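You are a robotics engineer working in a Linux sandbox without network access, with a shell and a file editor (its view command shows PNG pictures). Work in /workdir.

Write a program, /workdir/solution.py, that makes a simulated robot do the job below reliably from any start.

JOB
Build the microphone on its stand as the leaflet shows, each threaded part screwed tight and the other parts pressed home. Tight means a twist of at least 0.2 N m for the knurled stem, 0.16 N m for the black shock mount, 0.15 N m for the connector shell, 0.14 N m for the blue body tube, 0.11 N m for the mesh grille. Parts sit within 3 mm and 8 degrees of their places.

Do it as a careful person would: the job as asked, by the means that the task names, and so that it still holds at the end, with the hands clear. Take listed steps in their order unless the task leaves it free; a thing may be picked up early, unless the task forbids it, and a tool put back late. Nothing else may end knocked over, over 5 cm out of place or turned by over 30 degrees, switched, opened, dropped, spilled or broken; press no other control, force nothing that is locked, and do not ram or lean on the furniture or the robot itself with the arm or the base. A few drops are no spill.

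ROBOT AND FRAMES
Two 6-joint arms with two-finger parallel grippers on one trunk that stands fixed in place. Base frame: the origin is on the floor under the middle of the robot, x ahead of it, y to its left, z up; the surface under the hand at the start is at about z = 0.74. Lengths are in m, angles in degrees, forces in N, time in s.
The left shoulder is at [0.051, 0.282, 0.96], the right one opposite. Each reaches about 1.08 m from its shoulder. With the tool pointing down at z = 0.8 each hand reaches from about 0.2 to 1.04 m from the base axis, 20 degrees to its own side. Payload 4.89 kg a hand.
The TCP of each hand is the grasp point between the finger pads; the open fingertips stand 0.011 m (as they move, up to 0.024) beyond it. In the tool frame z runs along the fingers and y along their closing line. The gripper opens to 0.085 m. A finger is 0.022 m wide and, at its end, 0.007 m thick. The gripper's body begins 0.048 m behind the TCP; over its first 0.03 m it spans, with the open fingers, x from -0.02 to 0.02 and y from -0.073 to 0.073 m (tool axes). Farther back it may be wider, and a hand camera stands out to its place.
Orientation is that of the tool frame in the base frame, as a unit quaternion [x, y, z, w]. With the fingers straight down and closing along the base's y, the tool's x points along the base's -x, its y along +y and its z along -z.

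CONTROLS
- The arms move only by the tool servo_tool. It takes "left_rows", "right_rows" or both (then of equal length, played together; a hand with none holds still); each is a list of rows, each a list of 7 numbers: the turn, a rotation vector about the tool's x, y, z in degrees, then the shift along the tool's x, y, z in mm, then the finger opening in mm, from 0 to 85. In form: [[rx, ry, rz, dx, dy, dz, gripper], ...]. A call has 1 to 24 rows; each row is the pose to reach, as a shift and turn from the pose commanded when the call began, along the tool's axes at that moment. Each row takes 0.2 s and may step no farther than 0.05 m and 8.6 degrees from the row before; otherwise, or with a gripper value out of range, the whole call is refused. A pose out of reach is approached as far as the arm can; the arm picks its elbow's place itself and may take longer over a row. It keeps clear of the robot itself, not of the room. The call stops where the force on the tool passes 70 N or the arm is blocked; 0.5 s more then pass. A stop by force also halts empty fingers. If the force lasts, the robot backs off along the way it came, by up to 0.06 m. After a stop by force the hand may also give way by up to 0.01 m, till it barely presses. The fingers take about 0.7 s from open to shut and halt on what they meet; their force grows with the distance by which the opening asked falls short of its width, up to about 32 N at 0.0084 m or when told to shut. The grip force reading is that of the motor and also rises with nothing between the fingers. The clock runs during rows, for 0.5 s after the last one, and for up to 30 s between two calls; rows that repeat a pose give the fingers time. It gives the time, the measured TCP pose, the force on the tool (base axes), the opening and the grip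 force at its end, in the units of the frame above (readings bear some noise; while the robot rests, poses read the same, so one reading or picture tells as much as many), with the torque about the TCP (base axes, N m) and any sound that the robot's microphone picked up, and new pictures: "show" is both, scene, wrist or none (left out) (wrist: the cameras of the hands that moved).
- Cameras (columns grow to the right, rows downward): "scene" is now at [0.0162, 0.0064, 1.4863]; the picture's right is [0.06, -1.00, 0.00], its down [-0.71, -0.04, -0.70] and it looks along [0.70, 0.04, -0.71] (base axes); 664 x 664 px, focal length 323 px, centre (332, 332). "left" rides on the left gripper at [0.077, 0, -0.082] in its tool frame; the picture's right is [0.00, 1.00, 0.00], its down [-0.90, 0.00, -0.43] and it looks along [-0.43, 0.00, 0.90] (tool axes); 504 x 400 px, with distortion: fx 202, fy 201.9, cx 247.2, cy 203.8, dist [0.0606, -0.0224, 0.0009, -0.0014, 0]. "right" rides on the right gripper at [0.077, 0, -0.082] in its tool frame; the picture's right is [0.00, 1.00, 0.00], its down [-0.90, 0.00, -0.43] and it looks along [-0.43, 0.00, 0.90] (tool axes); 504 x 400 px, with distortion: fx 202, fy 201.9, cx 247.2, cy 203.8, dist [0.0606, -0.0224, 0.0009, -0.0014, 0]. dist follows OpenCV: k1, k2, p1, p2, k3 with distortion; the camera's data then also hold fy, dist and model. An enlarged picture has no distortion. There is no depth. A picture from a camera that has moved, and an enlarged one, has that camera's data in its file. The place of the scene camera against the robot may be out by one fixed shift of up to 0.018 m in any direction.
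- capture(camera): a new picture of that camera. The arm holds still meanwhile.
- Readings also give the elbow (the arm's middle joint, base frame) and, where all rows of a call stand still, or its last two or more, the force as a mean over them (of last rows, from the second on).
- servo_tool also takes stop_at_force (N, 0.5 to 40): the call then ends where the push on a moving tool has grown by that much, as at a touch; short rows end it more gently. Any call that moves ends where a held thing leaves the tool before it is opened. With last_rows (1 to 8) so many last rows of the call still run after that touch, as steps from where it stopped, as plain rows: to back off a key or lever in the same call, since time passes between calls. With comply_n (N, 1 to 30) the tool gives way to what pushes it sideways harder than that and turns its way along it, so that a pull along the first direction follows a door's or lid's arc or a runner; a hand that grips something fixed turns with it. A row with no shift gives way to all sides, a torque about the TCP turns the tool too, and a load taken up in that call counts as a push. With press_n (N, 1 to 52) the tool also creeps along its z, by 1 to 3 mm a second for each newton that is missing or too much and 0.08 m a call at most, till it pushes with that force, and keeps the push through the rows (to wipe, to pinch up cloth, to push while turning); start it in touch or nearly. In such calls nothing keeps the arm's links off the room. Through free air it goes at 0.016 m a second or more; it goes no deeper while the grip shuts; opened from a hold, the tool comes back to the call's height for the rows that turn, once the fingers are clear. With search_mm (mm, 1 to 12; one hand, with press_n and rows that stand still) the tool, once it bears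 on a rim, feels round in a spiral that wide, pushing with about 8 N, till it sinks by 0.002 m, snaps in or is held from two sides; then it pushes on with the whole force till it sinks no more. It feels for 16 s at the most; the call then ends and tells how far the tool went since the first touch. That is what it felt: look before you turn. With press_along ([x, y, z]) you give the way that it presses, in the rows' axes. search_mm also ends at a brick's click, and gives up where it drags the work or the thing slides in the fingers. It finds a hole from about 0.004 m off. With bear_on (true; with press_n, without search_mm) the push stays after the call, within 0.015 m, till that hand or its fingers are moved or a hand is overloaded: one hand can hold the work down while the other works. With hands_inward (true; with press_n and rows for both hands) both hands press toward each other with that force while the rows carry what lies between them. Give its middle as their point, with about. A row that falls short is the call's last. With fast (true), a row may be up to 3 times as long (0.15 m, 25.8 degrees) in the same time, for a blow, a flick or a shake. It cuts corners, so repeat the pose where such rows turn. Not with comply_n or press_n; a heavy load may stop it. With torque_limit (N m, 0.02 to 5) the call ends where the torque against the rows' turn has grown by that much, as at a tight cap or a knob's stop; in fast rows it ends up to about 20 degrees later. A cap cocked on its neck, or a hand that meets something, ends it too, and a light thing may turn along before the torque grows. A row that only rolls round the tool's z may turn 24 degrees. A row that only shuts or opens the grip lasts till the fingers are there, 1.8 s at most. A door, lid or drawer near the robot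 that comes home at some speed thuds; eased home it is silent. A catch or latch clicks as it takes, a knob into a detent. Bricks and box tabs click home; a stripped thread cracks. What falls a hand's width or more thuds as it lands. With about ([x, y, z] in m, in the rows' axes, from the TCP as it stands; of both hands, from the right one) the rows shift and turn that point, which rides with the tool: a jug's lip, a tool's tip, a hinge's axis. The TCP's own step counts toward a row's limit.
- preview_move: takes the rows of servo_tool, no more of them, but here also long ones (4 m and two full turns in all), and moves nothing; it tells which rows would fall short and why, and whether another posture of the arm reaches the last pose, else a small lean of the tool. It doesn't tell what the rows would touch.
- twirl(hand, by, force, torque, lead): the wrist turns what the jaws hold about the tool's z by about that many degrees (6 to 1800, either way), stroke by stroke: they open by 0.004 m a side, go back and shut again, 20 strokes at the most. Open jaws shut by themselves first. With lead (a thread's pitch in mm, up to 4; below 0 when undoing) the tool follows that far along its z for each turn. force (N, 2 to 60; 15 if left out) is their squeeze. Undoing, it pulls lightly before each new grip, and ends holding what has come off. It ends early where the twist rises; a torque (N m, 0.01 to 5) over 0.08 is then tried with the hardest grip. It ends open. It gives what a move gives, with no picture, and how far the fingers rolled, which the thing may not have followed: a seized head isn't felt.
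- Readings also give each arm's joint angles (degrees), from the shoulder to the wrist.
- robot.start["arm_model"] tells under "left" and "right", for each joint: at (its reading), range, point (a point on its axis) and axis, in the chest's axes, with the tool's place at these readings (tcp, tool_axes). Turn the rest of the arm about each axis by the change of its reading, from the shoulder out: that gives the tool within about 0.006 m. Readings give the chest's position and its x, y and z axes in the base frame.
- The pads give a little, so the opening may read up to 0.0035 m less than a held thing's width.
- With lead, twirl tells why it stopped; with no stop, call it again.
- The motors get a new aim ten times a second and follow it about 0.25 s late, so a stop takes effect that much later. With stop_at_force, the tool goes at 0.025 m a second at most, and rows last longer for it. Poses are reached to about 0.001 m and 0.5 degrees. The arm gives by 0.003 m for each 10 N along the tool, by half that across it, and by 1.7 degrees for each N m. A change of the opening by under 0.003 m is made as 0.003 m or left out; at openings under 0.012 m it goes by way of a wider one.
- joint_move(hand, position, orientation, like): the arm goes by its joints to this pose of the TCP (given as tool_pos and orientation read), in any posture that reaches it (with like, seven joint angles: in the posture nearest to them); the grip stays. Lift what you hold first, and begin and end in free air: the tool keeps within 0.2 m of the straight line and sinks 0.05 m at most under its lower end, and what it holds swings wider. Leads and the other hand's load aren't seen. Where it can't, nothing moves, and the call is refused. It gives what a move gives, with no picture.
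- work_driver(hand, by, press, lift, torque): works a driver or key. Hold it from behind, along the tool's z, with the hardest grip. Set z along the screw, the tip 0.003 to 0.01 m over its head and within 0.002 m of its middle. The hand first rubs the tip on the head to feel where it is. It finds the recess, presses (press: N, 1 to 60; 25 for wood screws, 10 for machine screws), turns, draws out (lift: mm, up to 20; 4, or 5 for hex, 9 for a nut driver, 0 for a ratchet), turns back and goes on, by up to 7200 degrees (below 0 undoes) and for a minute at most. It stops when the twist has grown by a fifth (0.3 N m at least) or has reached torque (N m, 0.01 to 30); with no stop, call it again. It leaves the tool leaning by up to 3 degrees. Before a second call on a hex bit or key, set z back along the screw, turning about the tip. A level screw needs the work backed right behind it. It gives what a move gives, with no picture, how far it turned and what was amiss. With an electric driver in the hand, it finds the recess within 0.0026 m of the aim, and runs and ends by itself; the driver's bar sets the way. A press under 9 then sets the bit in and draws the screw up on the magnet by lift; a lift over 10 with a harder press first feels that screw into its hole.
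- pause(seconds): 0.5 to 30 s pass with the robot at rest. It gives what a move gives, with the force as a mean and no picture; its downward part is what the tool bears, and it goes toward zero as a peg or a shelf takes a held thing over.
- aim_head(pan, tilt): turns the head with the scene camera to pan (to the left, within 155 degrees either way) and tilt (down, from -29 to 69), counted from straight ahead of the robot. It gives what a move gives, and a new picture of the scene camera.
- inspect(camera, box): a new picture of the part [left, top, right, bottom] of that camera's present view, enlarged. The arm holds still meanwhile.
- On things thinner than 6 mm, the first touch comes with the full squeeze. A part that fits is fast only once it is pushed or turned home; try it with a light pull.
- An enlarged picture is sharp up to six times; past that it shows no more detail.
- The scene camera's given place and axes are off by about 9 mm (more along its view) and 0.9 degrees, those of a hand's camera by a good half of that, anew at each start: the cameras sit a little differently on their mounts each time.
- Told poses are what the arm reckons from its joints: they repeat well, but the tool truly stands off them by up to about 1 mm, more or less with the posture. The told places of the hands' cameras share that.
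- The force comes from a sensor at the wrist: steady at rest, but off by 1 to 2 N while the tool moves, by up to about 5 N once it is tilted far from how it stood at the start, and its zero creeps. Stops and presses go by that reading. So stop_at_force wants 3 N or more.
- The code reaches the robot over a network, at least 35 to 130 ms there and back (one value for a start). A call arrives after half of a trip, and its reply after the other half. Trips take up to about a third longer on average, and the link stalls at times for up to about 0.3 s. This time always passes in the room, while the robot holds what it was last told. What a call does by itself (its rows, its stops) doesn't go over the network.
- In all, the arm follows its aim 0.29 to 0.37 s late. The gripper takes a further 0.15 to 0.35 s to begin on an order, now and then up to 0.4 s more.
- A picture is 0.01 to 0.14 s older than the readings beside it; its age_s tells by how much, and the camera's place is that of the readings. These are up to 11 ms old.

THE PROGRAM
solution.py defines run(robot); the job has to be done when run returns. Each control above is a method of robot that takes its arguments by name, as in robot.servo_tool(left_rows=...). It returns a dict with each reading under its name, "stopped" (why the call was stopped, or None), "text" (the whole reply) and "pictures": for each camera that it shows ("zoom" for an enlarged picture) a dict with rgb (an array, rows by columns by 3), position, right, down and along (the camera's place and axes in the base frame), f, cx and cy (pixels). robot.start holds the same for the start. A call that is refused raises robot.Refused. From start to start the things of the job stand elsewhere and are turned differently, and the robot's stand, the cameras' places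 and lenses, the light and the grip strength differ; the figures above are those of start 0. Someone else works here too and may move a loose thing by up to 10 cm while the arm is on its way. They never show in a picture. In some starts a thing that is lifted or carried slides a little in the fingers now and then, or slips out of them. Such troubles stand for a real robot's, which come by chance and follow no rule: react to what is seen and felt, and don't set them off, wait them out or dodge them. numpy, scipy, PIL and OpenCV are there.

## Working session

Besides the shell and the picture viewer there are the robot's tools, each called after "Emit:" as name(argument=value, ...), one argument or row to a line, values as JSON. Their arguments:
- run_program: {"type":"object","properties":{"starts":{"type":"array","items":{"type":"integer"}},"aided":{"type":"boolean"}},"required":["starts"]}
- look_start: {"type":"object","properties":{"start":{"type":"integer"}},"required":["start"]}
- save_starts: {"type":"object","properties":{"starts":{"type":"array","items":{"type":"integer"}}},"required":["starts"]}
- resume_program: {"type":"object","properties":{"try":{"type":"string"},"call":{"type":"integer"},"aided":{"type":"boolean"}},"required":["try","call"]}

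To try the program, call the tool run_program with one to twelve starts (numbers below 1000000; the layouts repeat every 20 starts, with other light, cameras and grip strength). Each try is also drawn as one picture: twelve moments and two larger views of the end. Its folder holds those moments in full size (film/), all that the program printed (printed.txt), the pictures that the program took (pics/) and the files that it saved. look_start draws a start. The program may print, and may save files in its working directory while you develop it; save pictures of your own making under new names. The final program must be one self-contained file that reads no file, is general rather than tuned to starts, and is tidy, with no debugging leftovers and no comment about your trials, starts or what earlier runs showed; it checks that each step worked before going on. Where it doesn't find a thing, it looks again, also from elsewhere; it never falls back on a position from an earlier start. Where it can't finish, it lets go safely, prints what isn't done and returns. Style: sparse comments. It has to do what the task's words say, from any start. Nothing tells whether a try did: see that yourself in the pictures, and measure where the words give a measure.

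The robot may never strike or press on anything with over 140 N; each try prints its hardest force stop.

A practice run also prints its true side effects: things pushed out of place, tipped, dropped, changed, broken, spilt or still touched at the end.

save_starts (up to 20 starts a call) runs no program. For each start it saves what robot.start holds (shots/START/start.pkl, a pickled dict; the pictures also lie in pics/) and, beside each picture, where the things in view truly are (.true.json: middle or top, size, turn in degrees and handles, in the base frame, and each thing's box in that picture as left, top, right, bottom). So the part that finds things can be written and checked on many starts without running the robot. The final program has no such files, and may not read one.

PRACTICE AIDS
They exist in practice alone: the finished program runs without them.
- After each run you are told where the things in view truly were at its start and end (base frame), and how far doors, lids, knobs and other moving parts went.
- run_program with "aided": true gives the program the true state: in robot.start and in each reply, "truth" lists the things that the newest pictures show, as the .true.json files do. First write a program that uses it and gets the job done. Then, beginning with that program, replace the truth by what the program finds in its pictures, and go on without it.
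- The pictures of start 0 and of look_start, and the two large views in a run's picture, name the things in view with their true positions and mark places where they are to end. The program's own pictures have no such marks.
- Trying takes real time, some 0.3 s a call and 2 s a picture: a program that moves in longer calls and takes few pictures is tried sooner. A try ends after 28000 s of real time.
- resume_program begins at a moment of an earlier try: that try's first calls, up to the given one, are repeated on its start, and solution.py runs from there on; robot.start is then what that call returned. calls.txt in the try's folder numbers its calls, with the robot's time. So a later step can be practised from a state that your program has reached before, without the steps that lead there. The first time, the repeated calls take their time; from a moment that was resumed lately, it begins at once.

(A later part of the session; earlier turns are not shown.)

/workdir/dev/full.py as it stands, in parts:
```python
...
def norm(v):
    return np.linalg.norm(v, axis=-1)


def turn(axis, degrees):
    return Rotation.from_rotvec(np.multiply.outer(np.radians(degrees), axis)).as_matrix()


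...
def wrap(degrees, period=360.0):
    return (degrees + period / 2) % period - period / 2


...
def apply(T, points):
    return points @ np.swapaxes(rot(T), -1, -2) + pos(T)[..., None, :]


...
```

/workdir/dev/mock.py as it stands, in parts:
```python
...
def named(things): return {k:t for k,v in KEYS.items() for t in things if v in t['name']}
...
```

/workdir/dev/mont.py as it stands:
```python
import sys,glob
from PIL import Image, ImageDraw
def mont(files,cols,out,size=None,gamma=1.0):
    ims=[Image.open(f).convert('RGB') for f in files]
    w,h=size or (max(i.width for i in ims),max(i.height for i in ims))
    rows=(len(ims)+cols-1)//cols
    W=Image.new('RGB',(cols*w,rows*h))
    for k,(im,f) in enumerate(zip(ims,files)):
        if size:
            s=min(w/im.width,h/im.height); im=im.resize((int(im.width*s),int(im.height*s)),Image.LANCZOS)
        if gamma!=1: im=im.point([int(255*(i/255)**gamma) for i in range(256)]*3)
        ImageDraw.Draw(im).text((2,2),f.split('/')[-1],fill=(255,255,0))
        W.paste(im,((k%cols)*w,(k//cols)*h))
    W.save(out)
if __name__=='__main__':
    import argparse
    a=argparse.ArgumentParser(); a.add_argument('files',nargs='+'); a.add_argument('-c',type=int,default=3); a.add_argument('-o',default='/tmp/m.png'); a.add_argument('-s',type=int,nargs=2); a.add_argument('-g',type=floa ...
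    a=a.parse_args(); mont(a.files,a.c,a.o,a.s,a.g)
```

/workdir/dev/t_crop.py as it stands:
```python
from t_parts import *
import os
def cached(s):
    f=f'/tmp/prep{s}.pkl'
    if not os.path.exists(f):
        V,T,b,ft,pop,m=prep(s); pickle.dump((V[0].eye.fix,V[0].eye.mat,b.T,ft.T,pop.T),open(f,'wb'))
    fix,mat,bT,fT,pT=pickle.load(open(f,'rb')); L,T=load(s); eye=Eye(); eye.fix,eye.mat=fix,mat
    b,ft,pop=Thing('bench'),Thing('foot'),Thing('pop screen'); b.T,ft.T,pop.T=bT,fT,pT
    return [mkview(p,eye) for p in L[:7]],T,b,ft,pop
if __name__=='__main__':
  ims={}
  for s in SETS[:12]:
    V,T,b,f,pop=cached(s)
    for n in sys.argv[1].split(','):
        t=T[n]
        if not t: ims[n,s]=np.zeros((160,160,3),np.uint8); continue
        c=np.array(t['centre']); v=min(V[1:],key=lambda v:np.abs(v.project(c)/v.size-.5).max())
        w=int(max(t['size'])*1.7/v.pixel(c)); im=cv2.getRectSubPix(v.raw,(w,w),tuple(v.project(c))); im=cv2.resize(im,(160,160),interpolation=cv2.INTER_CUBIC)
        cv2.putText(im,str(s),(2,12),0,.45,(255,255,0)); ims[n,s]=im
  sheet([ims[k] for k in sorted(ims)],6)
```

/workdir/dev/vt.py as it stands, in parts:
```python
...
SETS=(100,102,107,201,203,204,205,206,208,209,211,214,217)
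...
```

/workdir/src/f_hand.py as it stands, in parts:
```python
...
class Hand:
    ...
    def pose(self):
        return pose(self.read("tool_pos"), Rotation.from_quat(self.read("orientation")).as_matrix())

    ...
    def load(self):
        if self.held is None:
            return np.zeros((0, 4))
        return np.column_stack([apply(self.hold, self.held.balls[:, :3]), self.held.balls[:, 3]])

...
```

```bash
cd /workdir; grep -n "70\b.*N\|force" runs/041_start0/calls.txt | head -5; tail -8 runs/041_start18/calls.txt | cut -c1-250; sed -n '/ 627 /,/ 647 /p' runs/041_start5/log.txt | cut -c1-170; ls runs/041_start5/pics | head -60 | tr '\n' ' '; cat dev/t_find.py
```

```text
315 622.9 s pause
316 622.9 s inspect
317 633.6 s servo_tool
318 636.2 s servo_tool
319 637.2 s pause
320 638.5 s servo_tool
321 641.5 s servo_tool
322 645.2 s servo_tool
 627  1541   hold m[0.57] gain 0.10 d [ 0.09 -0.   -1.84] r 0.2 err [-0.46 -0.48 -0.5 ] tilt 0/0 yaw 0.0
 627  1541 took circuit board w1.6 f 30.4 hold off plan [0.13 0.   0.  ]
 631  1548   hover m[0.6] [-0.02 -0.48  0.  ]
 633  1549   hold m[0.69] gain 0.06 d [ 0.05 -0.    2.82] r 0.2 err [-0.3  -0.09  3.2 ] tilt 0/0 yaw -0.5
 640  1560   hop [0.52 0.47 1.6 ] S [-0.4  0.5  1.3]
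 641  1562  . servo {'press_n': 20.0} ['heard: snap']  z187.8 F [-1.5, 0.9, 20.3] tz 0.0 j6 -62.6 w1.6
 643  1563   hold m[0.38] gain 0.11 d [ 2.15 -0.   -1.8 ] r 6.6 err [ 0.3  -0.19  3.2 ] tilt 0/1 yaw -0.5
 643  1563 SLID 6.607540228306171 err [0.35 2.17 5.  ] tilt 7/1 yaw -0.4
 644  1566  . servo  ['heard: pop']  z208.9 F [0.8, 0.5, -0.7] tz -0.01 j6 -62.7 w1.6
 647  1571   hold m[0.66] gain 0.10 d [-1.49 -0.    2.8 ] r -5.0 err [0.73 2.31 5.34] tilt 1/7 yaw -0.1
000_left.json 000_left.png 000_right.json 000_right.png 000_scene.json 000_scene.png 004_scene.json 004_scene.png 005_scene.json 005_scene.png 006_zoom.json 006_zoom.png 007_zoom.json 007_zoom.png 008_zoom.json 008_zoom.png 009_zoom.json 009_zoom.png 010_zoom.json 010_zoom.png 011_zoom.json 011_zoom.png 015_zoom.json 015_zoom.png 020_zoom.json 020_zoom.png 027_zoom.json 027_zoom.png 032_zoom.json 032_zoom.png 036_zoom.json 036_zoom.png 042_zoom.json 042_zoom.png 044_zoom.json 044_zoom.png 051_zoom.json 051_zoom.png 057_zoom.json 057_zoom.png 061_zoom.json 061_zoom.png 066_zoom.json 066_zoom.png 069_zoom.json 069_zoom.png 074_zoom.json 074_zoom.png 077_zoom.json 077_zoom.png 081_zoom.json 081_zoom.png 086_zoom.json 086_zoom.png 091_zoom.json 091_zoom.png 094_zoom.json 094_zoom.png 099_zoom.json 099_zoom.png from t_crop import *
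ORDER=("damper","tube","transformer","deck","shell","circuit board","capsule","mount","grille","stem")
def find(views,th,tilts,places,known,step=.004,count=8,solids=()):
    starts=th.stances(tilts,12); lift=th.centre(starts).mean(0)
    for so in solids: places=places[so.distance(places+lift)>.7*np.ptp(th.hull,axis=0).min()/2]
    own=np.abs([v.project(places)/v.size-.5 for v in views]).max(-1).argmin(0)
    S=np.full((len(starts),len(places)),-1,np.float32)
    for k,v in enumerate(views):
        ok=np.flatnonzero(own==k); ok=ok[np.isinf(first_hit(v.blockers+known,pos(v.T),places[ok]+lift-pos(v.T))[0])]
        S[:,ok]=rate(v,th,starts,places[ok],step)
    best=S.max(0); out=[]
    for _ in range(count):
        j=best.argmax(); c=best[j]; best[norm(places-places[j])<.012]=-1; v=views[own[j]]
        search([v],th,th.stances(tilts,6),places[j]+grid(.006,.006,.002),.002,known)
        for span in (.003,.0015): m=fit([v],th,[3,3,1e-3,1e-3,1e-3,5],span,known)[0]
        e=v.evidence(th,th.T,2,others=known,grain=16)[0]
        out.append((e+m,e,m,c,th.T))
    return sorted(out,key=lambda o:-o[0])
for s in map(int,sys.argv[1:]):
    V,T,b,f,pop=cached(s); t0=time.time()
    places=apply(b.T,grid(.42,.285,.004)); known=f.placed()+pop.placed()+b.placed()[1:]; line=[]; sol=[so.at(x.T) for x in (f,pop) for so in x.solids]
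    for n in ORDER:
        th=Thing(n); out=find(V[1:],th,STANCES[n][:1],places,known,count=8 if n in('grille','stem') else 4,solids=sol)
        D=[norm((th.centre(o[4])-T[n]['centre'])[:2])/MM if T[n] else 999 for o in out]
        false=max([o[0] for o,d in zip(out,D) if d>30],default=0)
        line.append('%s %s%.2f+%.2f/%.2f'%(n[:4],'' if D[0]<5 else '!!%d '%D[0],out[0][1],out[0][2],false))
        if out[0][0]>1. and out[0][1]>.3: th.T=out[0][4]; known+=th.placed(); sol+=[so.at(th.T) for so in th.solids]
    print(s,' | '.join(line),'%.0fs'%(time.time()-t0))
```

View /workdir/runs/041_start5/film.png

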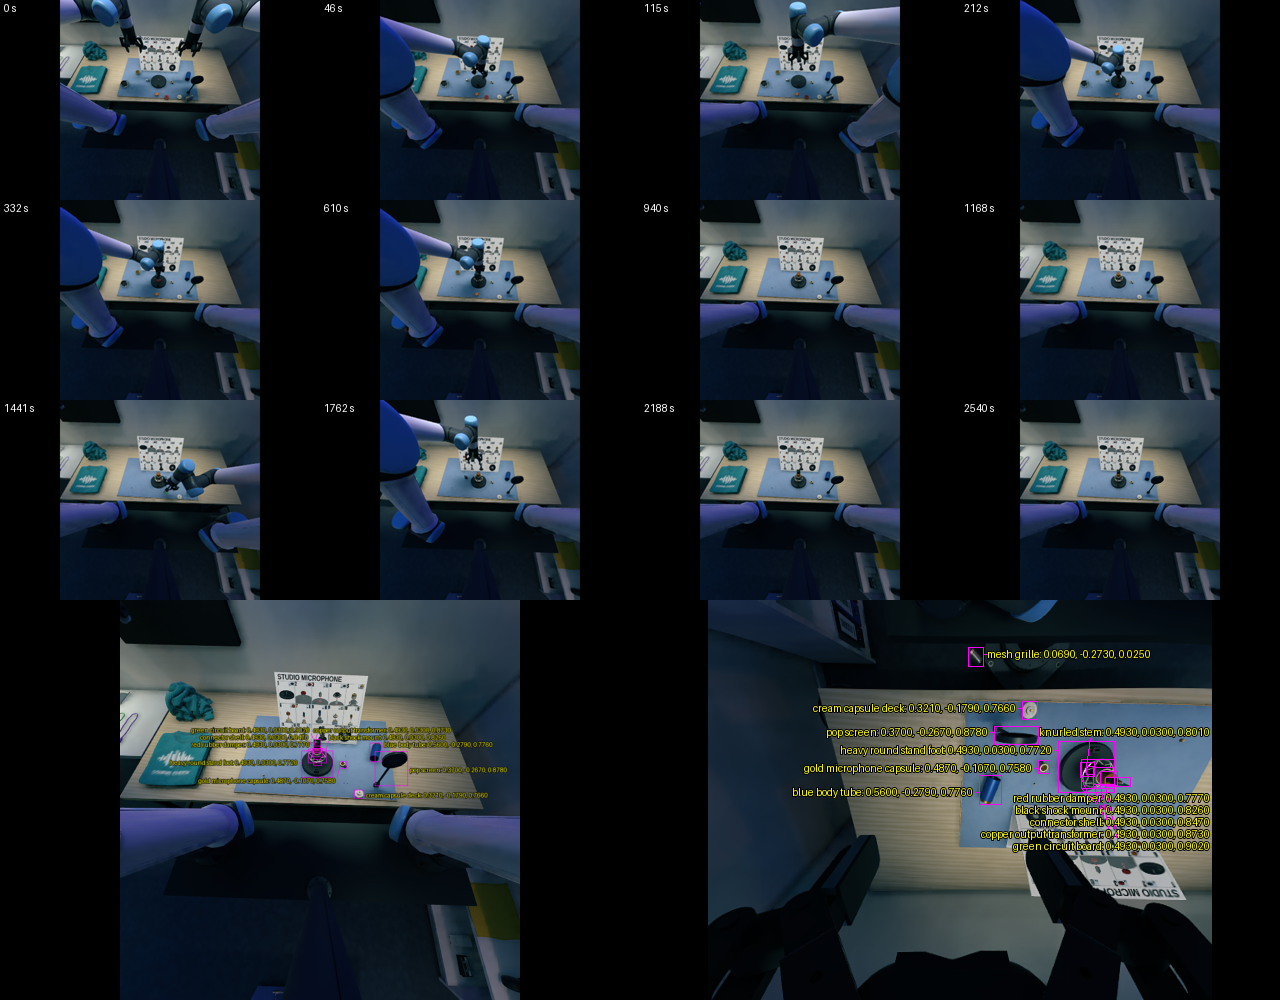

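```bash
cd /workdir; python dev/mont.py runs/041_start5/pics/010_zoom.png runs/041_start5/pics/061_zoom.png runs/041_start5/pics/036_zoom.png runs/041_start5/o0627_hold.jpg runs/041_start5/o0633_hold.jpg runs/041_start5/o0643_hold.jpg -c 3 -s 600 500 -g 0.8 -o /tmp/m.png
cd dev; python - <<'EOF'
from mock import *
for n in range(20):
    T={}
    for f in glob.glob(f'/workdir/shots/{n}/pics/*.true.json'): T.update(named(json.load(open(f))['things']))
    for s in SETS:
        if s%20==n: T={**{k:v for k,v in pickle.load(open(f'/workdir/data/{s}.pkl','rb'))[1].items() if v},**T}
    b=T.get('bench') or T['board']; B=pose(b['centre'],turn(EZ,b['yaw']))
    L=lambda k: apply(inv(B),np.array([T[k]['centre']]))[0][:2]/MM
    print(n,'board',np.array(b['centre'][:2]).round(2),'foot',L('foot').round(),' '.join('%s %s y%d'%(k[:2],L(k).round(),wrap(T[k]['yaw']-b['yaw'],180)) for k in('stem','tube','grille') if k in T))
EOF
```

```text
0 board [0.72 0.04] foot [ 25. -93.] st [-147. -244.] y-71 tu [ 245. -253.] y-57 gr [ 196. -169.] y-40
1 board [ 0.62 -0.02] foot [ -15. -112.] st [ -78. -235.] y43 tu [359. -28.] y-34 gr [ 336. -121.] y52
2 board [0.64 0.01] foot [  17. -151.] st [-83.  -4.] y9 tu [ 396. -190.] y70 gr [361.  27.] y69
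3 board [0.7  0.05] foot [ -21. -192.] st [-346. -218.] y-67 tu [ 284. -106.] y26 gr [339.  31.] y-90
4 board [ 0.86 -0.02] foot [ -0. -75.] st [-335.  -16.] y-76 tu [288.  40.] y38 gr [276. -72.] y77
5 board [0.57 0.03] foot [  1. -75.] st [-111.  -74.] y-14 tu [310.   2.] y79 gr [ 295. -251.] y29
6 board [ 0.61 -0.11] foot [  0. -75.] st [  45. -203.] y76 tu [ 256. -243.] y71 gr [ 184. -148.] y-27
7 board [ 0.53 -0.07] foot [  48. -139.] st [-295. -249.] y70 tu [213.  13.] y-82 gr [227. -92.] y6
8 board [ 0.53 -0.16] foot [  -9. -134.] st [-12.  26.] y36 tu [338.  28.] y-80 gr [259. -19.] y-65
9 board [0.7  0.04] foot [ -0. -75.] st [-301. -245.] y75 tu [322.  13.] y-40 gr [ 226. -128.] y36
10 board [ 0.66 -0.01] foot [  -2. -163.] st [ 77. -11.] y21 tu [367. -14.] y62 gr [155. -46.] y-6
11 board [ 0.55 -0.16] foot [-25. -57.] st [  80. -194.] y67 tu [263.  56.] y-88 gr [218. -96.] y-8
12 board [ 0.7  -0.05] foot [ -0. -75.] st [ -90. -248.] y65 tu [ 224. -243.] y70 gr [270. -13.] y58
13 board [0.67 0.04] foot [-12. -52.] st [-350.  -75.] y-50 tu [356. -45.] y-53 gr [218. -15.] y-33
14 board [ 0.68 -0.11] foot [  13. -187.] st [-192.  -86.] y-85 tu [242. -88.] y-13 gr [ 223. -245.] y-47
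15 board [0.56 0.04] foot [  1. -75.] st [-207.  -14.] y-82 tu [360. -38.] y-68 gr [ 315. -116.] y-83
16 board [ 0.57 -0.05] foot [ -24. -170.] st [-168.   -4.] y12 tu [ 232. -141.] y14 gr [374. -37.] y70
17 board [ 0.56 -0.06] foot [  52. -197.] st [-190.  -79.] y73 tu [ 259. -243.] y-34 gr [ 253. -124.] y83
18 board [ 0.66 -0.  ] foot [ -0. -75.] st [-281.  -97.] y-59 tu [159. -81.] y6 gr [363. -27.] y-85
19 board [ 0.65 -0.01] foot [-80. -41.] st [-118. -247.] y-50 tu [ 351. -129.] y-71 gr [ 192. -227.] y86
```

View /tmp/m.png

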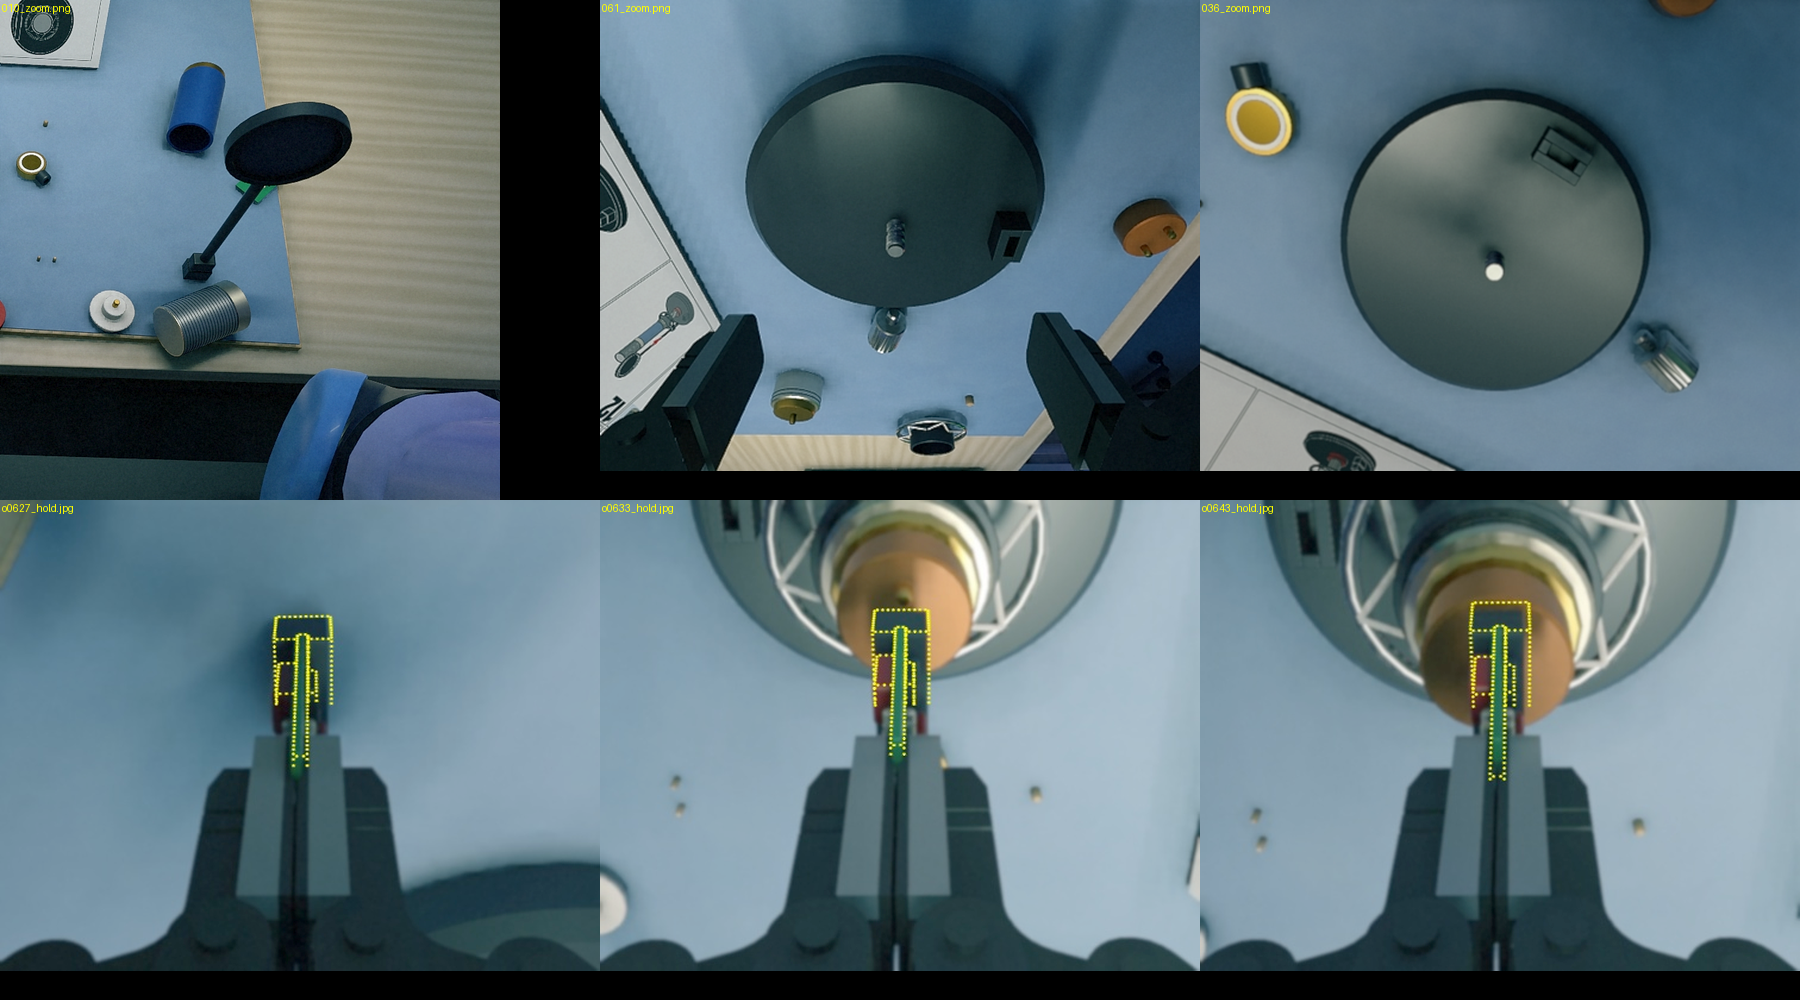

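```bash
cd /workdir; cat > solution.py <<'EOF'
import sys; sys.path.insert(0,'/workdir/dev')
import numpy as np
from mock import named
def run(robot):
    last={}; out=[]
    up=[[0,0,0,0,0,-40*i,85] for i in range(1,4)]
    for i in range(24):
        r=robot.capture(camera='scene')
        for k,t in named(r['truth']).items():
            c=np.array(t['centre'])
            if k in last and np.linalg.norm(c-last[k])>.0015: out.append('%d:%s%s'%(r['t'],k[:2],((c-last[k])*1000).round().astype(int).tolist())); last[k]=c
            last.setdefault(k,c)
        robot.pause(seconds=20 if i<12 else 30)
    print(' '.join(out))
EOF
```

```text
(no output)
```

Emit:
run_program(
  starts=[5,25,12,14],
  aided=true,
)

```text
start 5: the program ran to its end; ended at 619 s after 48 calls; force stops 0; side effects: none; picture: runs/042_start5/film.png
truly, at the start (base frame, m): heavy round stand foot middle [0.493, 0.03, 0.772], turned -92.0 degrees; red rubber damper middle [0.313, -0.053, 0.757], turned 176.0 degrees; knurled stem middle [0.498, 0.142, 0.765], turned -106.0 degrees; black shock mount middle [0.448, 0.38, 0.767], turned 16.0 degrees; connector shell middle [0.593, 0.261, 0.774], turned 148.0 degrees; copper output transformer middle [0.339, 0.042, 0.764], turned 67.0 degrees; green circuit board middle [0.48, -0.348, 0.757], turned -136.0 degrees; blue body tube middle [0.559, -0.282, 0.776], turned -13.0 degrees; cream capsule deck middle [0.321, -0.178, 0.766], turned -156.0 degrees; gold microphone capsule middle [0.487, -0.107, 0.758], turned 126.0 degrees; mesh grille middle [0.307, -0.258, 0.777], turned 117.0 degrees; pop screen middle [0.369, -0.267, 0.878], turned -92.0 degrees; microphone leaflet middle [0.729, 0.023, 0.885], turned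 -92.0 degrees; microphone work board middle [0.568, 0.028, 0.754], turned -92.0 degrees
truly, at the end (base frame, m): heavy round stand foot middle [0.493, 0.03, 0.772], turned -92.0 degrees; red rubber damper middle [0.313, -0.053, 0.757], turned 176.0 degrees; knurled stem middle [0.498, 0.142, 0.765], turned -106.0 degrees; black shock mount middle [0.448, 0.38, 0.767], turned 16.0 degrees; connector shell middle [0.593, 0.261, 0.774], turned 148.0 degrees; copper output transformer middle [0.339, 0.042, 0.764], turned 67.0 degrees; green circuit board middle [0.48, -0.348, 0.757], turned -136.0 degrees; blue body tube middle [0.559, -0.282, 0.776], turned -13.0 degrees; cream capsule deck middle [0.321, -0.178, 0.766], turned -156.0 degrees; gold microphone capsule middle [0.487, -0.107, 0.758], turned 126.0 degrees; mesh grille middle [0.307, -0.258, 0.777], turned 117.0 degrees; pop screen middle [0.369, -0.267, 0.878], turned -92.0 degrees; microphone leaflet middle [0.729, 0.023, 0.885], turned -92.0 degrees; microphone work board middle [0.568, 0.028, 0.754], turned -92.0 degrees

start 25: the program ran to its end; ended at 616 s after 48 calls; force stops 0; side effects: none; picture: runs/042_start25/film.png
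truly, at the start (base frame, m): heavy round stand foot middle [0.493, 0.03, 0.772], turned -92.0 degrees; red rubber damper middle [0.313, -0.053, 0.757], turned 176.0 degrees; knurled stem middle [0.498, 0.142, 0.765], turned -106.0 degrees; black shock mount middle [0.448, 0.38, 0.767], turned 16.0 degrees; connector shell middle [0.593, 0.261, 0.774], turned 148.0 degrees; copper output transformer middle [0.339, 0.042, 0.764], turned 67.0 degrees; green circuit board middle [0.48, -0.348, 0.757], turned -136.0 degrees; blue body tube middle [0.559, -0.282, 0.776], turned -13.0 degrees; cream capsule deck middle [0.321, -0.178, 0.766], turned -156.0 degrees; gold microphone capsule middle [0.487, -0.107, 0.758], turned 126.0 degrees; mesh grille middle [0.307, -0.258, 0.777], turned 117.0 degrees; pop screen middle [0.369, -0.267, 0.878], turned -92.0 degrees; microphone leaflet middle [0.729, 0.023, 0.885], turned -92.0 degrees; microphone work board middle [0.568, 0.028, 0.754], turned -92.0 degrees
truly, at the end (base frame, m): heavy round stand foot middle [0.493, 0.03, 0.772], turned -92.0 degrees; red rubber damper middle [0.313, -0.053, 0.757], turned 176.0 degrees; knurled stem middle [0.498, 0.142, 0.765], turned -106.0 degrees; black shock mount middle [0.448, 0.38, 0.767], turned 16.0 degrees; connector shell middle [0.593, 0.261, 0.774], turned 148.0 degrees; copper output transformer middle [0.339, 0.042, 0.764], turned 67.0 degrees; green circuit board middle [0.48, -0.348, 0.757], turned -136.0 degrees; blue body tube middle [0.559, -0.282, 0.776], turned -13.0 degrees; cream capsule deck middle [0.321, -0.178, 0.766], turned -156.0 degrees; gold microphone capsule middle [0.487, -0.107, 0.758], turned 126.0 degrees; mesh grille middle [0.307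, -0.258, 0.777], turned 117.0 degrees; pop screen middle [0.369, -0.267, 0.878], turned -92.0 degrees; microphone leaflet middle [0.729, 0.023, 0.885], turned -92.0 degrees; microphone work board middle [0.568, 0.028, 0.754], turned -92.0 degrees

start 12: the program ran to its end; ended at 618 s after 48 calls; force stops 0; side effects: none; picture: runs/042_start12/film.png
truly, at the start (base frame, m): heavy round stand foot middle [0.629, -0.047, 0.772], turned -90.0 degrees; red rubber damper middle [0.737, 0.218, 0.757], turned 129.0 degrees; knurled stem middle [0.456, 0.043, 0.765], turned 155.0 degrees; black shock mount middle [0.529, 0.279, 0.767], turned 41.0 degrees; connector shell middle [0.649, 0.244, 0.774], turned -25.0 degrees; copper output transformer middle [0.526, 0.169, 0.764], turned -76.0 degrees; green circuit board middle [0.468, -0.184, 0.757], turned -177.0 degrees; blue body tube middle [0.461, -0.271, 0.776], turned -20.0 degrees; cream capsule deck middle [0.616, -0.418, 0.766], turned 42.0 degrees; gold microphone capsule middle [0.715, -0.403, 0.758], turned -163.0 degrees; mesh grille middle [0.691, -0.317, 0.777], turned 148.0 degrees; pop screen middle [0.513, -0.346, 0.878], turned -90.0 degrees; microphone leaflet middle [0.866, -0.047, 0.885], turned -90.0 degrees; microphone work board middle [0.704, -0.047, 0.754], turned -90.0 degrees
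truly, at the end (base frame, m): heavy round stand foot middle [0.629, -0.047, 0.772], turned -90.0 degrees; red rubber damper middle [0.737, 0.218, 0.757], turned 129.0 degrees; knurled stem middle [0.456, 0.043, 0.765], turned 155.0 degrees; black shock mount middle [0.529, 0.279, 0.767], turned 41.0 degrees; connector shell middle [0.649, 0.244, 0.774], turned -25.0 degrees; copper output transformer middle [0.526, 0.169, 0.764], turned -76.0 degrees; green circuit board middle [0.468, -0.184, 0.757], turned -177.0 degrees; blue body tube middle [0.461, -0.271, 0.776], turned -20.0 degrees; cream capsule deck middle [0.616, -0.418, 0.766], turned 42.0 degrees; gold microphone capsule middle [0.715, -0.403, 0.758], turned -163.0 degrees; mesh grille middle [0.691, -0.317, 0.777], turned 148.0 degrees; pop screen middle [0.513, -0.346, 0.878], turned -90.0 degrees; microphone leaflet middle [0.866, -0.047, 0.885], turned -90.0 degrees; microphone work board middle [0.704, -0.047, 0.754], turned -90.0 degrees

start 14: the program ran to its end; ended at 618 s after 48 calls; force stops 0; side effects: none; picture: runs/042_start14/film.png
truly, at the start (base frame, m): heavy round stand foot middle [0.489, -0.12, 0.772], turned 95.0 degrees; red rubber damper middle [0.423, 0.011, 0.757], turned 147.0 degrees; knurled stem middle [0.59, 0.085, 0.765], turned -175.0 degrees; black shock mount middle [0.465, 0.147, 0.767], turned 150.0 degrees; connector shell middle [0.652, 0.052, 0.774], turned 85.0 degrees; copper output transformer middle [0.701, 0.211, 0.764], turned -24.0 degrees; green circuit board middle [0.712, -0.272, 0.757], turned 76.0 degrees; blue body tube middle [0.588, -0.349, 0.776], turned -103.0 degrees; cream capsule deck middle [0.525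, -0.272, 0.766], turned 75.0 degrees; gold microphone capsule middle [0.619, -0.441, 0.758], turned -102.0 degrees; mesh grille middle [0.431, -0.33, 0.777], turned 43.0 degrees; pop screen middle [0.486, -0.407, 0.878], turned -90.0 degrees; microphone work board middle [0.676, -0.107, 0.754], turned -90.0 degrees
truly, at the end (base frame, m): heavy round stand foot middle [0.489, -0.12, 0.772], turned 95.0 degrees; red rubber damper middle [0.423, 0.011, 0.757], turned 147.0 degrees; knurled stem middle [0.59, 0.085, 0.765], turned -175.0 degrees; black shock mount middle [0.465, 0.147, 0.767], turned 150.0 degrees; connector shell middle [0.652, 0.052, 0.774], turned 85.0 degrees; copper output transformer middle [0.701, 0.211, 0.764], turned -24.0 degrees; green circuit board middle [0.712, -0.272, 0.757], turned 76.0 degrees; blue body tube middle [0.588, -0.349, 0.776], turned -103.0 degrees; cream capsule deck middle [0.525, -0.272, 0.766], turned 75.0 degrees; gold microphone capsule middle [0.619, -0.441, 0.758], turned -102.0 degrees; mesh grille middle [0.431, -0.33, 0.777], turned 43.0 degrees; pop screen middle [0.486, -0.407, 0.878], turned -90.0 degrees; microphone work board middle [0.676, -0.107, 0.754], turned -90.0 degrees
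```

```bash
cd /workdir; cat > solution.py <<'EOF'
import sys; sys.path.insert(0,'/workdir/dev')
import numpy as np, wrap
from mock import named
last={}
class Watch:
    def __init__(s,r): s._r=r; s.start=r.start; s.Refused=r.Refused
    def __getattr__(s,k):
        def f(**kw):
            r=getattr(s._r,k)(**kw)
            if k=='servo_tool':
                c=s._r.capture(camera='scene'); h='left' if 'left_rows' in kw else 'right'
                for n,t in named(c['truth']).items():
                    p=np.array(t['centre'])
                    if n in last and np.linalg.norm(p-last[n])>.0004 and n in('tube','grille','stem'): print('%d n%d %s %s hand %s d%.3f w%.3f'%(c['t'],wrap.S.n,n[:2],((p-last[n])*1000).round(1).tolist(),h,np.linalg.norm(p-r[h+'_tool_pos']),r[h+'_width'])); last[n]=p
                    last.setdefault(n,p)
            return r
        return f
def run(robot): wrap.run(Watch(robot),stop='stem')
EOF
```

```text
(no output)
```

Emit:
run_program(
  starts=[5,25,45],
  aided=true,
)

```text
start 5: the program ran to its end; ended at 200 s after 120 calls; force stops 0; side effects: studio mic grille on the floor; studio mic damper is still touched; picture: runs/043_start5/film.png
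truly, at the start (base frame, m): heavy round stand foot middle [0.493, 0.03, 0.772], turned -92.0 degrees; red rubber damper middle [0.313, -0.053, 0.757], turned 176.0 degrees; knurled stem middle [0.498, 0.142, 0.765], turned -106.0 degrees; black shock mount middle [0.448, 0.38, 0.767], turned 16.0 degrees; connector shell middle [0.593, 0.261, 0.774], turned 148.0 degrees; copper output transformer middle [0.339, 0.042, 0.764], turned 67.0 degrees; green circuit board middle [0.48, -0.348, 0.757], turned -136.0 degrees; blue body tube middle [0.559, -0.282, 0.776], turned -13.0 degrees; cream capsule deck middle [0.321, -0.178, 0.766], turned -156.0 degrees; gold microphone capsule middle [0.487, -0.107, 0.758], turned 126.0 degrees; mesh grille middle [0.307, -0.258, 0.777], turned 117.0 degrees; pop screen middle [0.369, -0.267, 0.878], turned -92.0 degrees; microphone leaflet middle [0.729, 0.023, 0.885], turned -92.0 degrees; microphone work board middle [0.568, 0.028, 0.754], turned -92.0 degrees
truly, at the end (base frame, m): heavy round stand foot middle [0.493, 0.03, 0.772], turned -92.0 degrees; red rubber damper middle [0.313, -0.053, 0.757], turned 175.0 degrees; knurled stem middle [0.496, 0.142, 0.765], turned 165.0 degrees; black shock mount middle [0.448, 0.38, 0.767], turned 16.0 degrees; connector shell middle [0.593, 0.261, 0.774], turned 148.0 degrees; copper output transformer middle [0.339, 0.042, 0.764], turned 67.0 degrees; green circuit board middle [0.48, -0.348, 0.757], turned -136.0 degrees; blue body tube middle [0.56, -0.278, 0.776], turned 74.0 degrees; cream capsule deck middle [0.321, -0.178, 0.766], turned -156.0 degrees; gold microphone capsule middle [0.487, -0.107, 0.758], turned 126.0 degrees; mesh grille middle [0.065, -0.268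, 0.025], turned -49.0 degrees; pop screen middle [0.369, -0.267, 0.878], turned -92.0 degrees; microphone work board middle [0.568, 0.028, 0.754], turned -92.0 degrees; microphone leaflet middle [0.729, 0.023, 0.885], turned -92.0 degrees
Traceback (most recent call last):
  File "/workdir/dev/wrap.py", line 96, in run
    try: full.run(spy)
         ~~~~~~~~^^^^^
  File "/workdir/dev/full.py", line 1746, in run
    job.do()
    ~~~~~~^^
  File "/workdir/dev/wrap.py", line 36, in g
    try: r=f(*a,**k)
           ~^^^^^^^^
  File "/workdir/dev/full.py", line 1407, in do
    self.insist(self.todo[0])
    ~~~~~~~~~~~^^^^^^^^^^^^^^
  File "/workdir/dev/wrap.py", line 36, in g
    try: r=f(*a,**k)
           ~^^^^^^^^
  File "/workdir/dev/full.py", line 1416, in insist
    return self.build_in(joint)
           ~~~~~~~~~~~~~^^^^^^^
  File "/workdir/dev/full.py", line 1433, in build_in
    self.take(hand, part, grasp)
    ~~~~~~~~~^^^^^^^^^^^^^^^^^^^
  File "/workdir/dev/wrap.py", line 36, in g
    try: r=f(*a,**k)
           ~^^^^^^^^
  File "/workdir/dev/full.py", line 1532, in take
    hand.grip(grasp.width - SQUEEZE)
    ~~~~~~~~~^^^^^^^^^^^^^^^^^^^^^^^
  File "/workdir/dev/full.py", line 922, in grip
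    self.servo([self.aim])
    ~~~~~~~~~~^^^^^^^^^^^^
  File "/workdir/dev/full.py", line 876, in servo
    self.reply = self.robot.servo_tool(**{f"{self.name}_rows": rows.tolist()}, **options)
                 ~~~~~~~~~~~~~~~~~~~~~^^^^^^^^^^^^^^^^^^^^^^^^^^^^^^^^^^^^^^^^^^^^^^^^^^^
  File "/workdir/dev/wrap.py", line 15, in f
    r=getattr(s._r,k)(**kw); S.n+=1; S.t=r.get('t',S.t)
  File "solution.py", line 14, in f
    if n in last and np.linalg.norm(p-last[n])>.0004 and n in('tube','grille','stem'): print('%d n%d %s %s hand %s d%.3f w%.3f'%(c['t'],wrap.S.n,n[:2],((p-last[n])*1000).round(1).tolist(),h,np.linalg.norm(p-r[h+'_tool_pos']),r[h+'_width'])); last[n]=p
                                                                                                                                 ~^^^^^
KeyError: 't'
left: ['damper', 'stem', 'mount', 'shell', 'transformer', 'circuit board', 'tube', 'deck', 'capsule', 'grille', 'pop screen'] 83 calls

start 25: the program ran to its end; ended at 182 s after 114 calls; force stops 0; side effects: studio mic grille on the floor; studio mic damper is still touched; picture: runs/043_start25/film.png
truly, at the start (base frame, m): heavy round stand foot middle [0.493, 0.03, 0.772], turned -92.0 degrees; red rubber damper middle [0.313, -0.053, 0.757], turned 176.0 degrees; knurled stem middle [0.498, 0.142, 0.765], turned -106.0 degrees; black shock mount middle [0.448, 0.38, 0.767], turned 16.0 degrees; connector shell middle [0.593, 0.261, 0.774], turned 148.0 degrees; copper output transformer middle [0.339, 0.042, 0.764], turned 67.0 degrees; green circuit board middle [0.48, -0.348, 0.757], turned -136.0 degrees; blue body tube middle [0.559, -0.282, 0.776], turned -13.0 degrees; cream capsule deck middle [0.321, -0.178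, 0.766], turned -156.0 degrees; gold microphone capsule middle [0.487, -0.107, 0.758], turned 126.0 degrees; mesh grille middle [0.307, -0.258, 0.777], turned 117.0 degrees; pop screen middle [0.369, -0.267, 0.878], turned -92.0 degrees; microphone leaflet middle [0.729, 0.023, 0.885], turned -92.0 degrees; microphone work board middle [0.568, 0.028, 0.754], turned -92.0 degrees
truly, at the end (base frame, m): heavy round stand foot middle [0.493, 0.03, 0.772], turned -92.0 degrees; red rubber damper middle [0.313, -0.053, 0.757], turned 176.0 degrees; knurled stem middle [0.496, 0.142, 0.765], turned 165.0 degrees; black shock mount middle [0.448, 0.38, 0.767], turned 16.0 degrees; connector shell middle [0.593, 0.261, 0.774], turned 148.0 degrees; copper output transformer middle [0.339, 0.042, 0.764], turned 67.0 degrees; green circuit board middle [0.48, -0.348, 0.757], turned -136.0 degrees; blue body tube middle [0.559, -0.282, 0.776], turned 74.0 degrees; cream capsule deck middle [0.321, -0.178, 0.766], turned -156.0 degrees; gold microphone capsule middle [0.487, -0.107, 0.758], turned 126.0 degrees; mesh grille middle [0.133, -0.293, 0.183], turned 143.0 degrees; pop screen middle [0.369, -0.267, 0.878], turned -92.0 degrees; microphone work board middle [0.568, 0.028, 0.754], turned -92.0 degrees; microphone leaflet middle [0.729, 0.023, 0.885], turned -92.0 degrees
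Traceback (most recent call last):
  File "/workdir/dev/wrap.py", line 96, in run
    try: full.run(spy)
         ~~~~~~~~^^^^^
  File "/workdir/dev/full.py", line 1746, in run
    job.do()
    ~~~~~~^^
  File "/workdir/dev/wrap.py", line 36, in g
    try: r=f(*a,**k)
           ~^^^^^^^^
  File "/workdir/dev/full.py", line 1407, in do
    self.insist(self.todo[0])
    ~~~~~~~~~~~^^^^^^^^^^^^^^
  File "/workdir/dev/wrap.py", line 36, in g
    try: r=f(*a,**k)
           ~^^^^^^^^
  File "/workdir/dev/full.py", line 1416, in insist
    return self.build_in(joint)
           ~~~~~~~~~~~~~^^^^^^^
  File "/workdir/dev/full.py", line 1433, in build_in
    self.take(hand, part, grasp)
    ~~~~~~~~~^^^^^^^^^^^^^^^^^^^
  File "/workdir/dev/wrap.py", line 36, in g
    try: r=f(*a,**k)
           ~^^^^^^^^
  File "/workdir/dev/full.py", line 1532, in take
    hand.grip(grasp.width - SQUEEZE)
    ~~~~~~~~~^^^^^^^^^^^^^^^^^^^^^^^
  File "/workdir/dev/full.py", line 922, in grip
    self.servo([self.aim])
    ~~~~~~~~~~^^^^^^^^^^^^
  File "/workdir/dev/full.py", line 876, in servo
    self.reply = self.robot.servo_tool(**{f"{self.name}_rows": rows.tolist()}, **options)
                 ~~~~~~~~~~~~~~~~~~~~~^^^^^^^^^^^^^^^^^^^^^^^^^^^^^^^^^^^^^^^^^^^^^^^^^^^
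  File "/workdir/dev/wrap.py", line 15, in f
    r=getattr(s._r,k)(**kw); S.n+=1; S.t=r.get('t',S.t)
  File "solution.py", line 14, in f
    if n in last and np.linalg.norm(p-last[n])>.0004 and n in('tube','grille','stem'): print('%d n%d %s %s hand %s d%.3f w%.3f'%(c['t'],wrap.S.n,n[:2],((p-last[n])*1000).round(1).tolist(),h,np.linalg.norm(p-r[h+'_tool_pos']),r[h+'_width'])); last[n]=p
                                                                                                                                 ~^^^^^
KeyError: 't'
left: ['damper', 'stem', 'mount', 'shell', 'transformer', 'circuit board', 'tube', 'deck', 'capsule', 'grille', 'pop screen'] 80 calls

start 45: the program ran to its end; ended at 203 s after 120 calls; force stops 0; side effects: studio mic grille on the floor; studio mic damper is still touched; picture: runs/043_start45/film.png
truly, at the start (base frame, m): heavy round stand foot middle [0.493, 0.03, 0.772], turned -92.0 degrees; red rubber damper middle [0.313, -0.053, 0.757], turned 176.0 degrees; knurled stem middle [0.498, 0.142, 0.765], turned -106.0 degrees; black shock mount middle [0.448, 0.38, 0.767], turned 16.0 degrees; connector shell middle [0.593, 0.262, 0.774], turned 148.0 degrees; copper output transformer middle [0.339, 0.042, 0.764], turned 67.0 degrees; green circuit board middle [0.481, -0.348, 0.757], turned -136.0 degrees; blue body tube middle [0.559, -0.282, 0.776], turned -13.0 degrees; cream capsule deck middle [0.321, -0.178, 0.766], turned -156.0 degrees; gold microphone capsule middle [0.487, -0.107, 0.758], turned 126.0 degrees; mesh grille middle [0.307, -0.258, 0.777], turned 117.0 degrees; pop screen middle [0.369, -0.267, 0.878], turned -92.0 degrees; microphone leaflet middle [0.729, 0.024, 0.885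], turned -92.0 degrees; microphone work board middle [0.568, 0.028, 0.754], turned -92.0 degrees
truly, at the end (base frame, m): heavy round stand foot middle [0.493, 0.03, 0.772], turned -92.0 degrees; red rubber damper middle [0.314, -0.053, 0.757], turned 176.0 degrees; knurled stem middle [0.496, 0.143, 0.765], turned 165.0 degrees; black shock mount middle [0.448, 0.38, 0.767], turned 16.0 degrees; connector shell middle [0.593, 0.262, 0.774], turned 148.0 degrees; copper output transformer middle [0.339, 0.042, 0.764], turned 67.0 degrees; green circuit board middle [0.481, -0.348, 0.757], turned -136.0 degrees; blue body tube middle [0.56, -0.278, 0.776], turned 74.0 degrees; cream capsule deck middle [0.321, -0.178, 0.766], turned -156.0 degrees; gold microphone capsule middle [0.487, -0.107, 0.758], turned 126.0 degrees; mesh grille middle [0.133, -0.394, 0.043], turned -157.0 degrees; pop screen middle [0.369, -0.267, 0.878], turned -92.0 degrees; microphone work board middle [0.568, 0.028, 0.754], turned -92.0 degrees; microphone leaflet middle [0.729, 0.024, 0.885], turned -92.0 degrees
Traceback (most recent call last):
  File "/workdir/dev/wrap.py", line 96, in run
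    try: full.run(spy)
         ~~~~~~~~^^^^^
  File "/workdir/dev/full.py", line 1746, in run
    job.do()
    ~~~~~~^^
  File "/workdir/dev/wrap.py", line 36, in g
    try: r=f(*a,**k)
           ~^^^^^^^^
  File "/workdir/dev/full.py", line 1407, in do
    self.insist(self.todo[0])
    ~~~~~~~~~~~^^^^^^^^^^^^^^
  File "/workdir/dev/wrap.py", line 36, in g
    try: r=f(*a,**k)
           ~^^^^^^^^
  File "/workdir/dev/full.py", line 1416, in insist
    return self.build_in(joint)
           ~~~~~~~~~~~~~^^^^^^^
  File "/workdir/dev/full.py", line 1433, in build_in
    self.take(hand, part, grasp)
    ~~~~~~~~~^^^^^^^^^^^^^^^^^^^
  File "/workdir/dev/wrap.py", line 36, in g
    try: r=f(*a,**k)
           ~^^^^^^^^
  File "/workdir/dev/full.py", line 1532, in take
    hand.grip(grasp.width - SQUEEZE)
    ~~~~~~~~~^^^^^^^^^^^^^^^^^^^^^^^
  File "/workdir/dev/full.py", line 922, in grip
    self.servo([self.aim])
    ~~~~~~~~~~^^^^^^^^^^^^
  File "/workdir/dev/full.py", line 876, in servo
    self.reply = self.robot.servo_tool(**{f"{self.name}_rows": rows.tolist()}, **options)
                 ~~~~~~~~~~~~~~~~~~~~~^^^^^^^^^^^^^^^^^^^^^^^^^^^^^^^^^^^^^^^^^^^^^^^^^^^
  File "/workdir/dev/wrap.py", line 15, in f
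    r=getattr(s._r,k)(**kw); S.n+=1; S.t=r.get('t',S.t)
  File "solution.py", line 14, in f
    if n in last and np.linalg.norm(p-last[n])>.0004 and n in('tube','grille','stem'): print('%d n%d %s %s hand %s d%.3f w%.3f'%(c['t'],wrap.S.n,n[:2],((p-last[n])*1000).round(1).tolist(),h,np.linalg.norm(p-r[h+'_tool_pos']),r[h+'_width'])); last[n]=p
                                                                                                                                 ~^^^^^
KeyError: 't'
left: ['damper', 'stem', 'mount', 'shell', 'transformer', 'circuit board', 'tube', 'deck', 'capsule', 'grille', 'pop screen'] 84 calls
```

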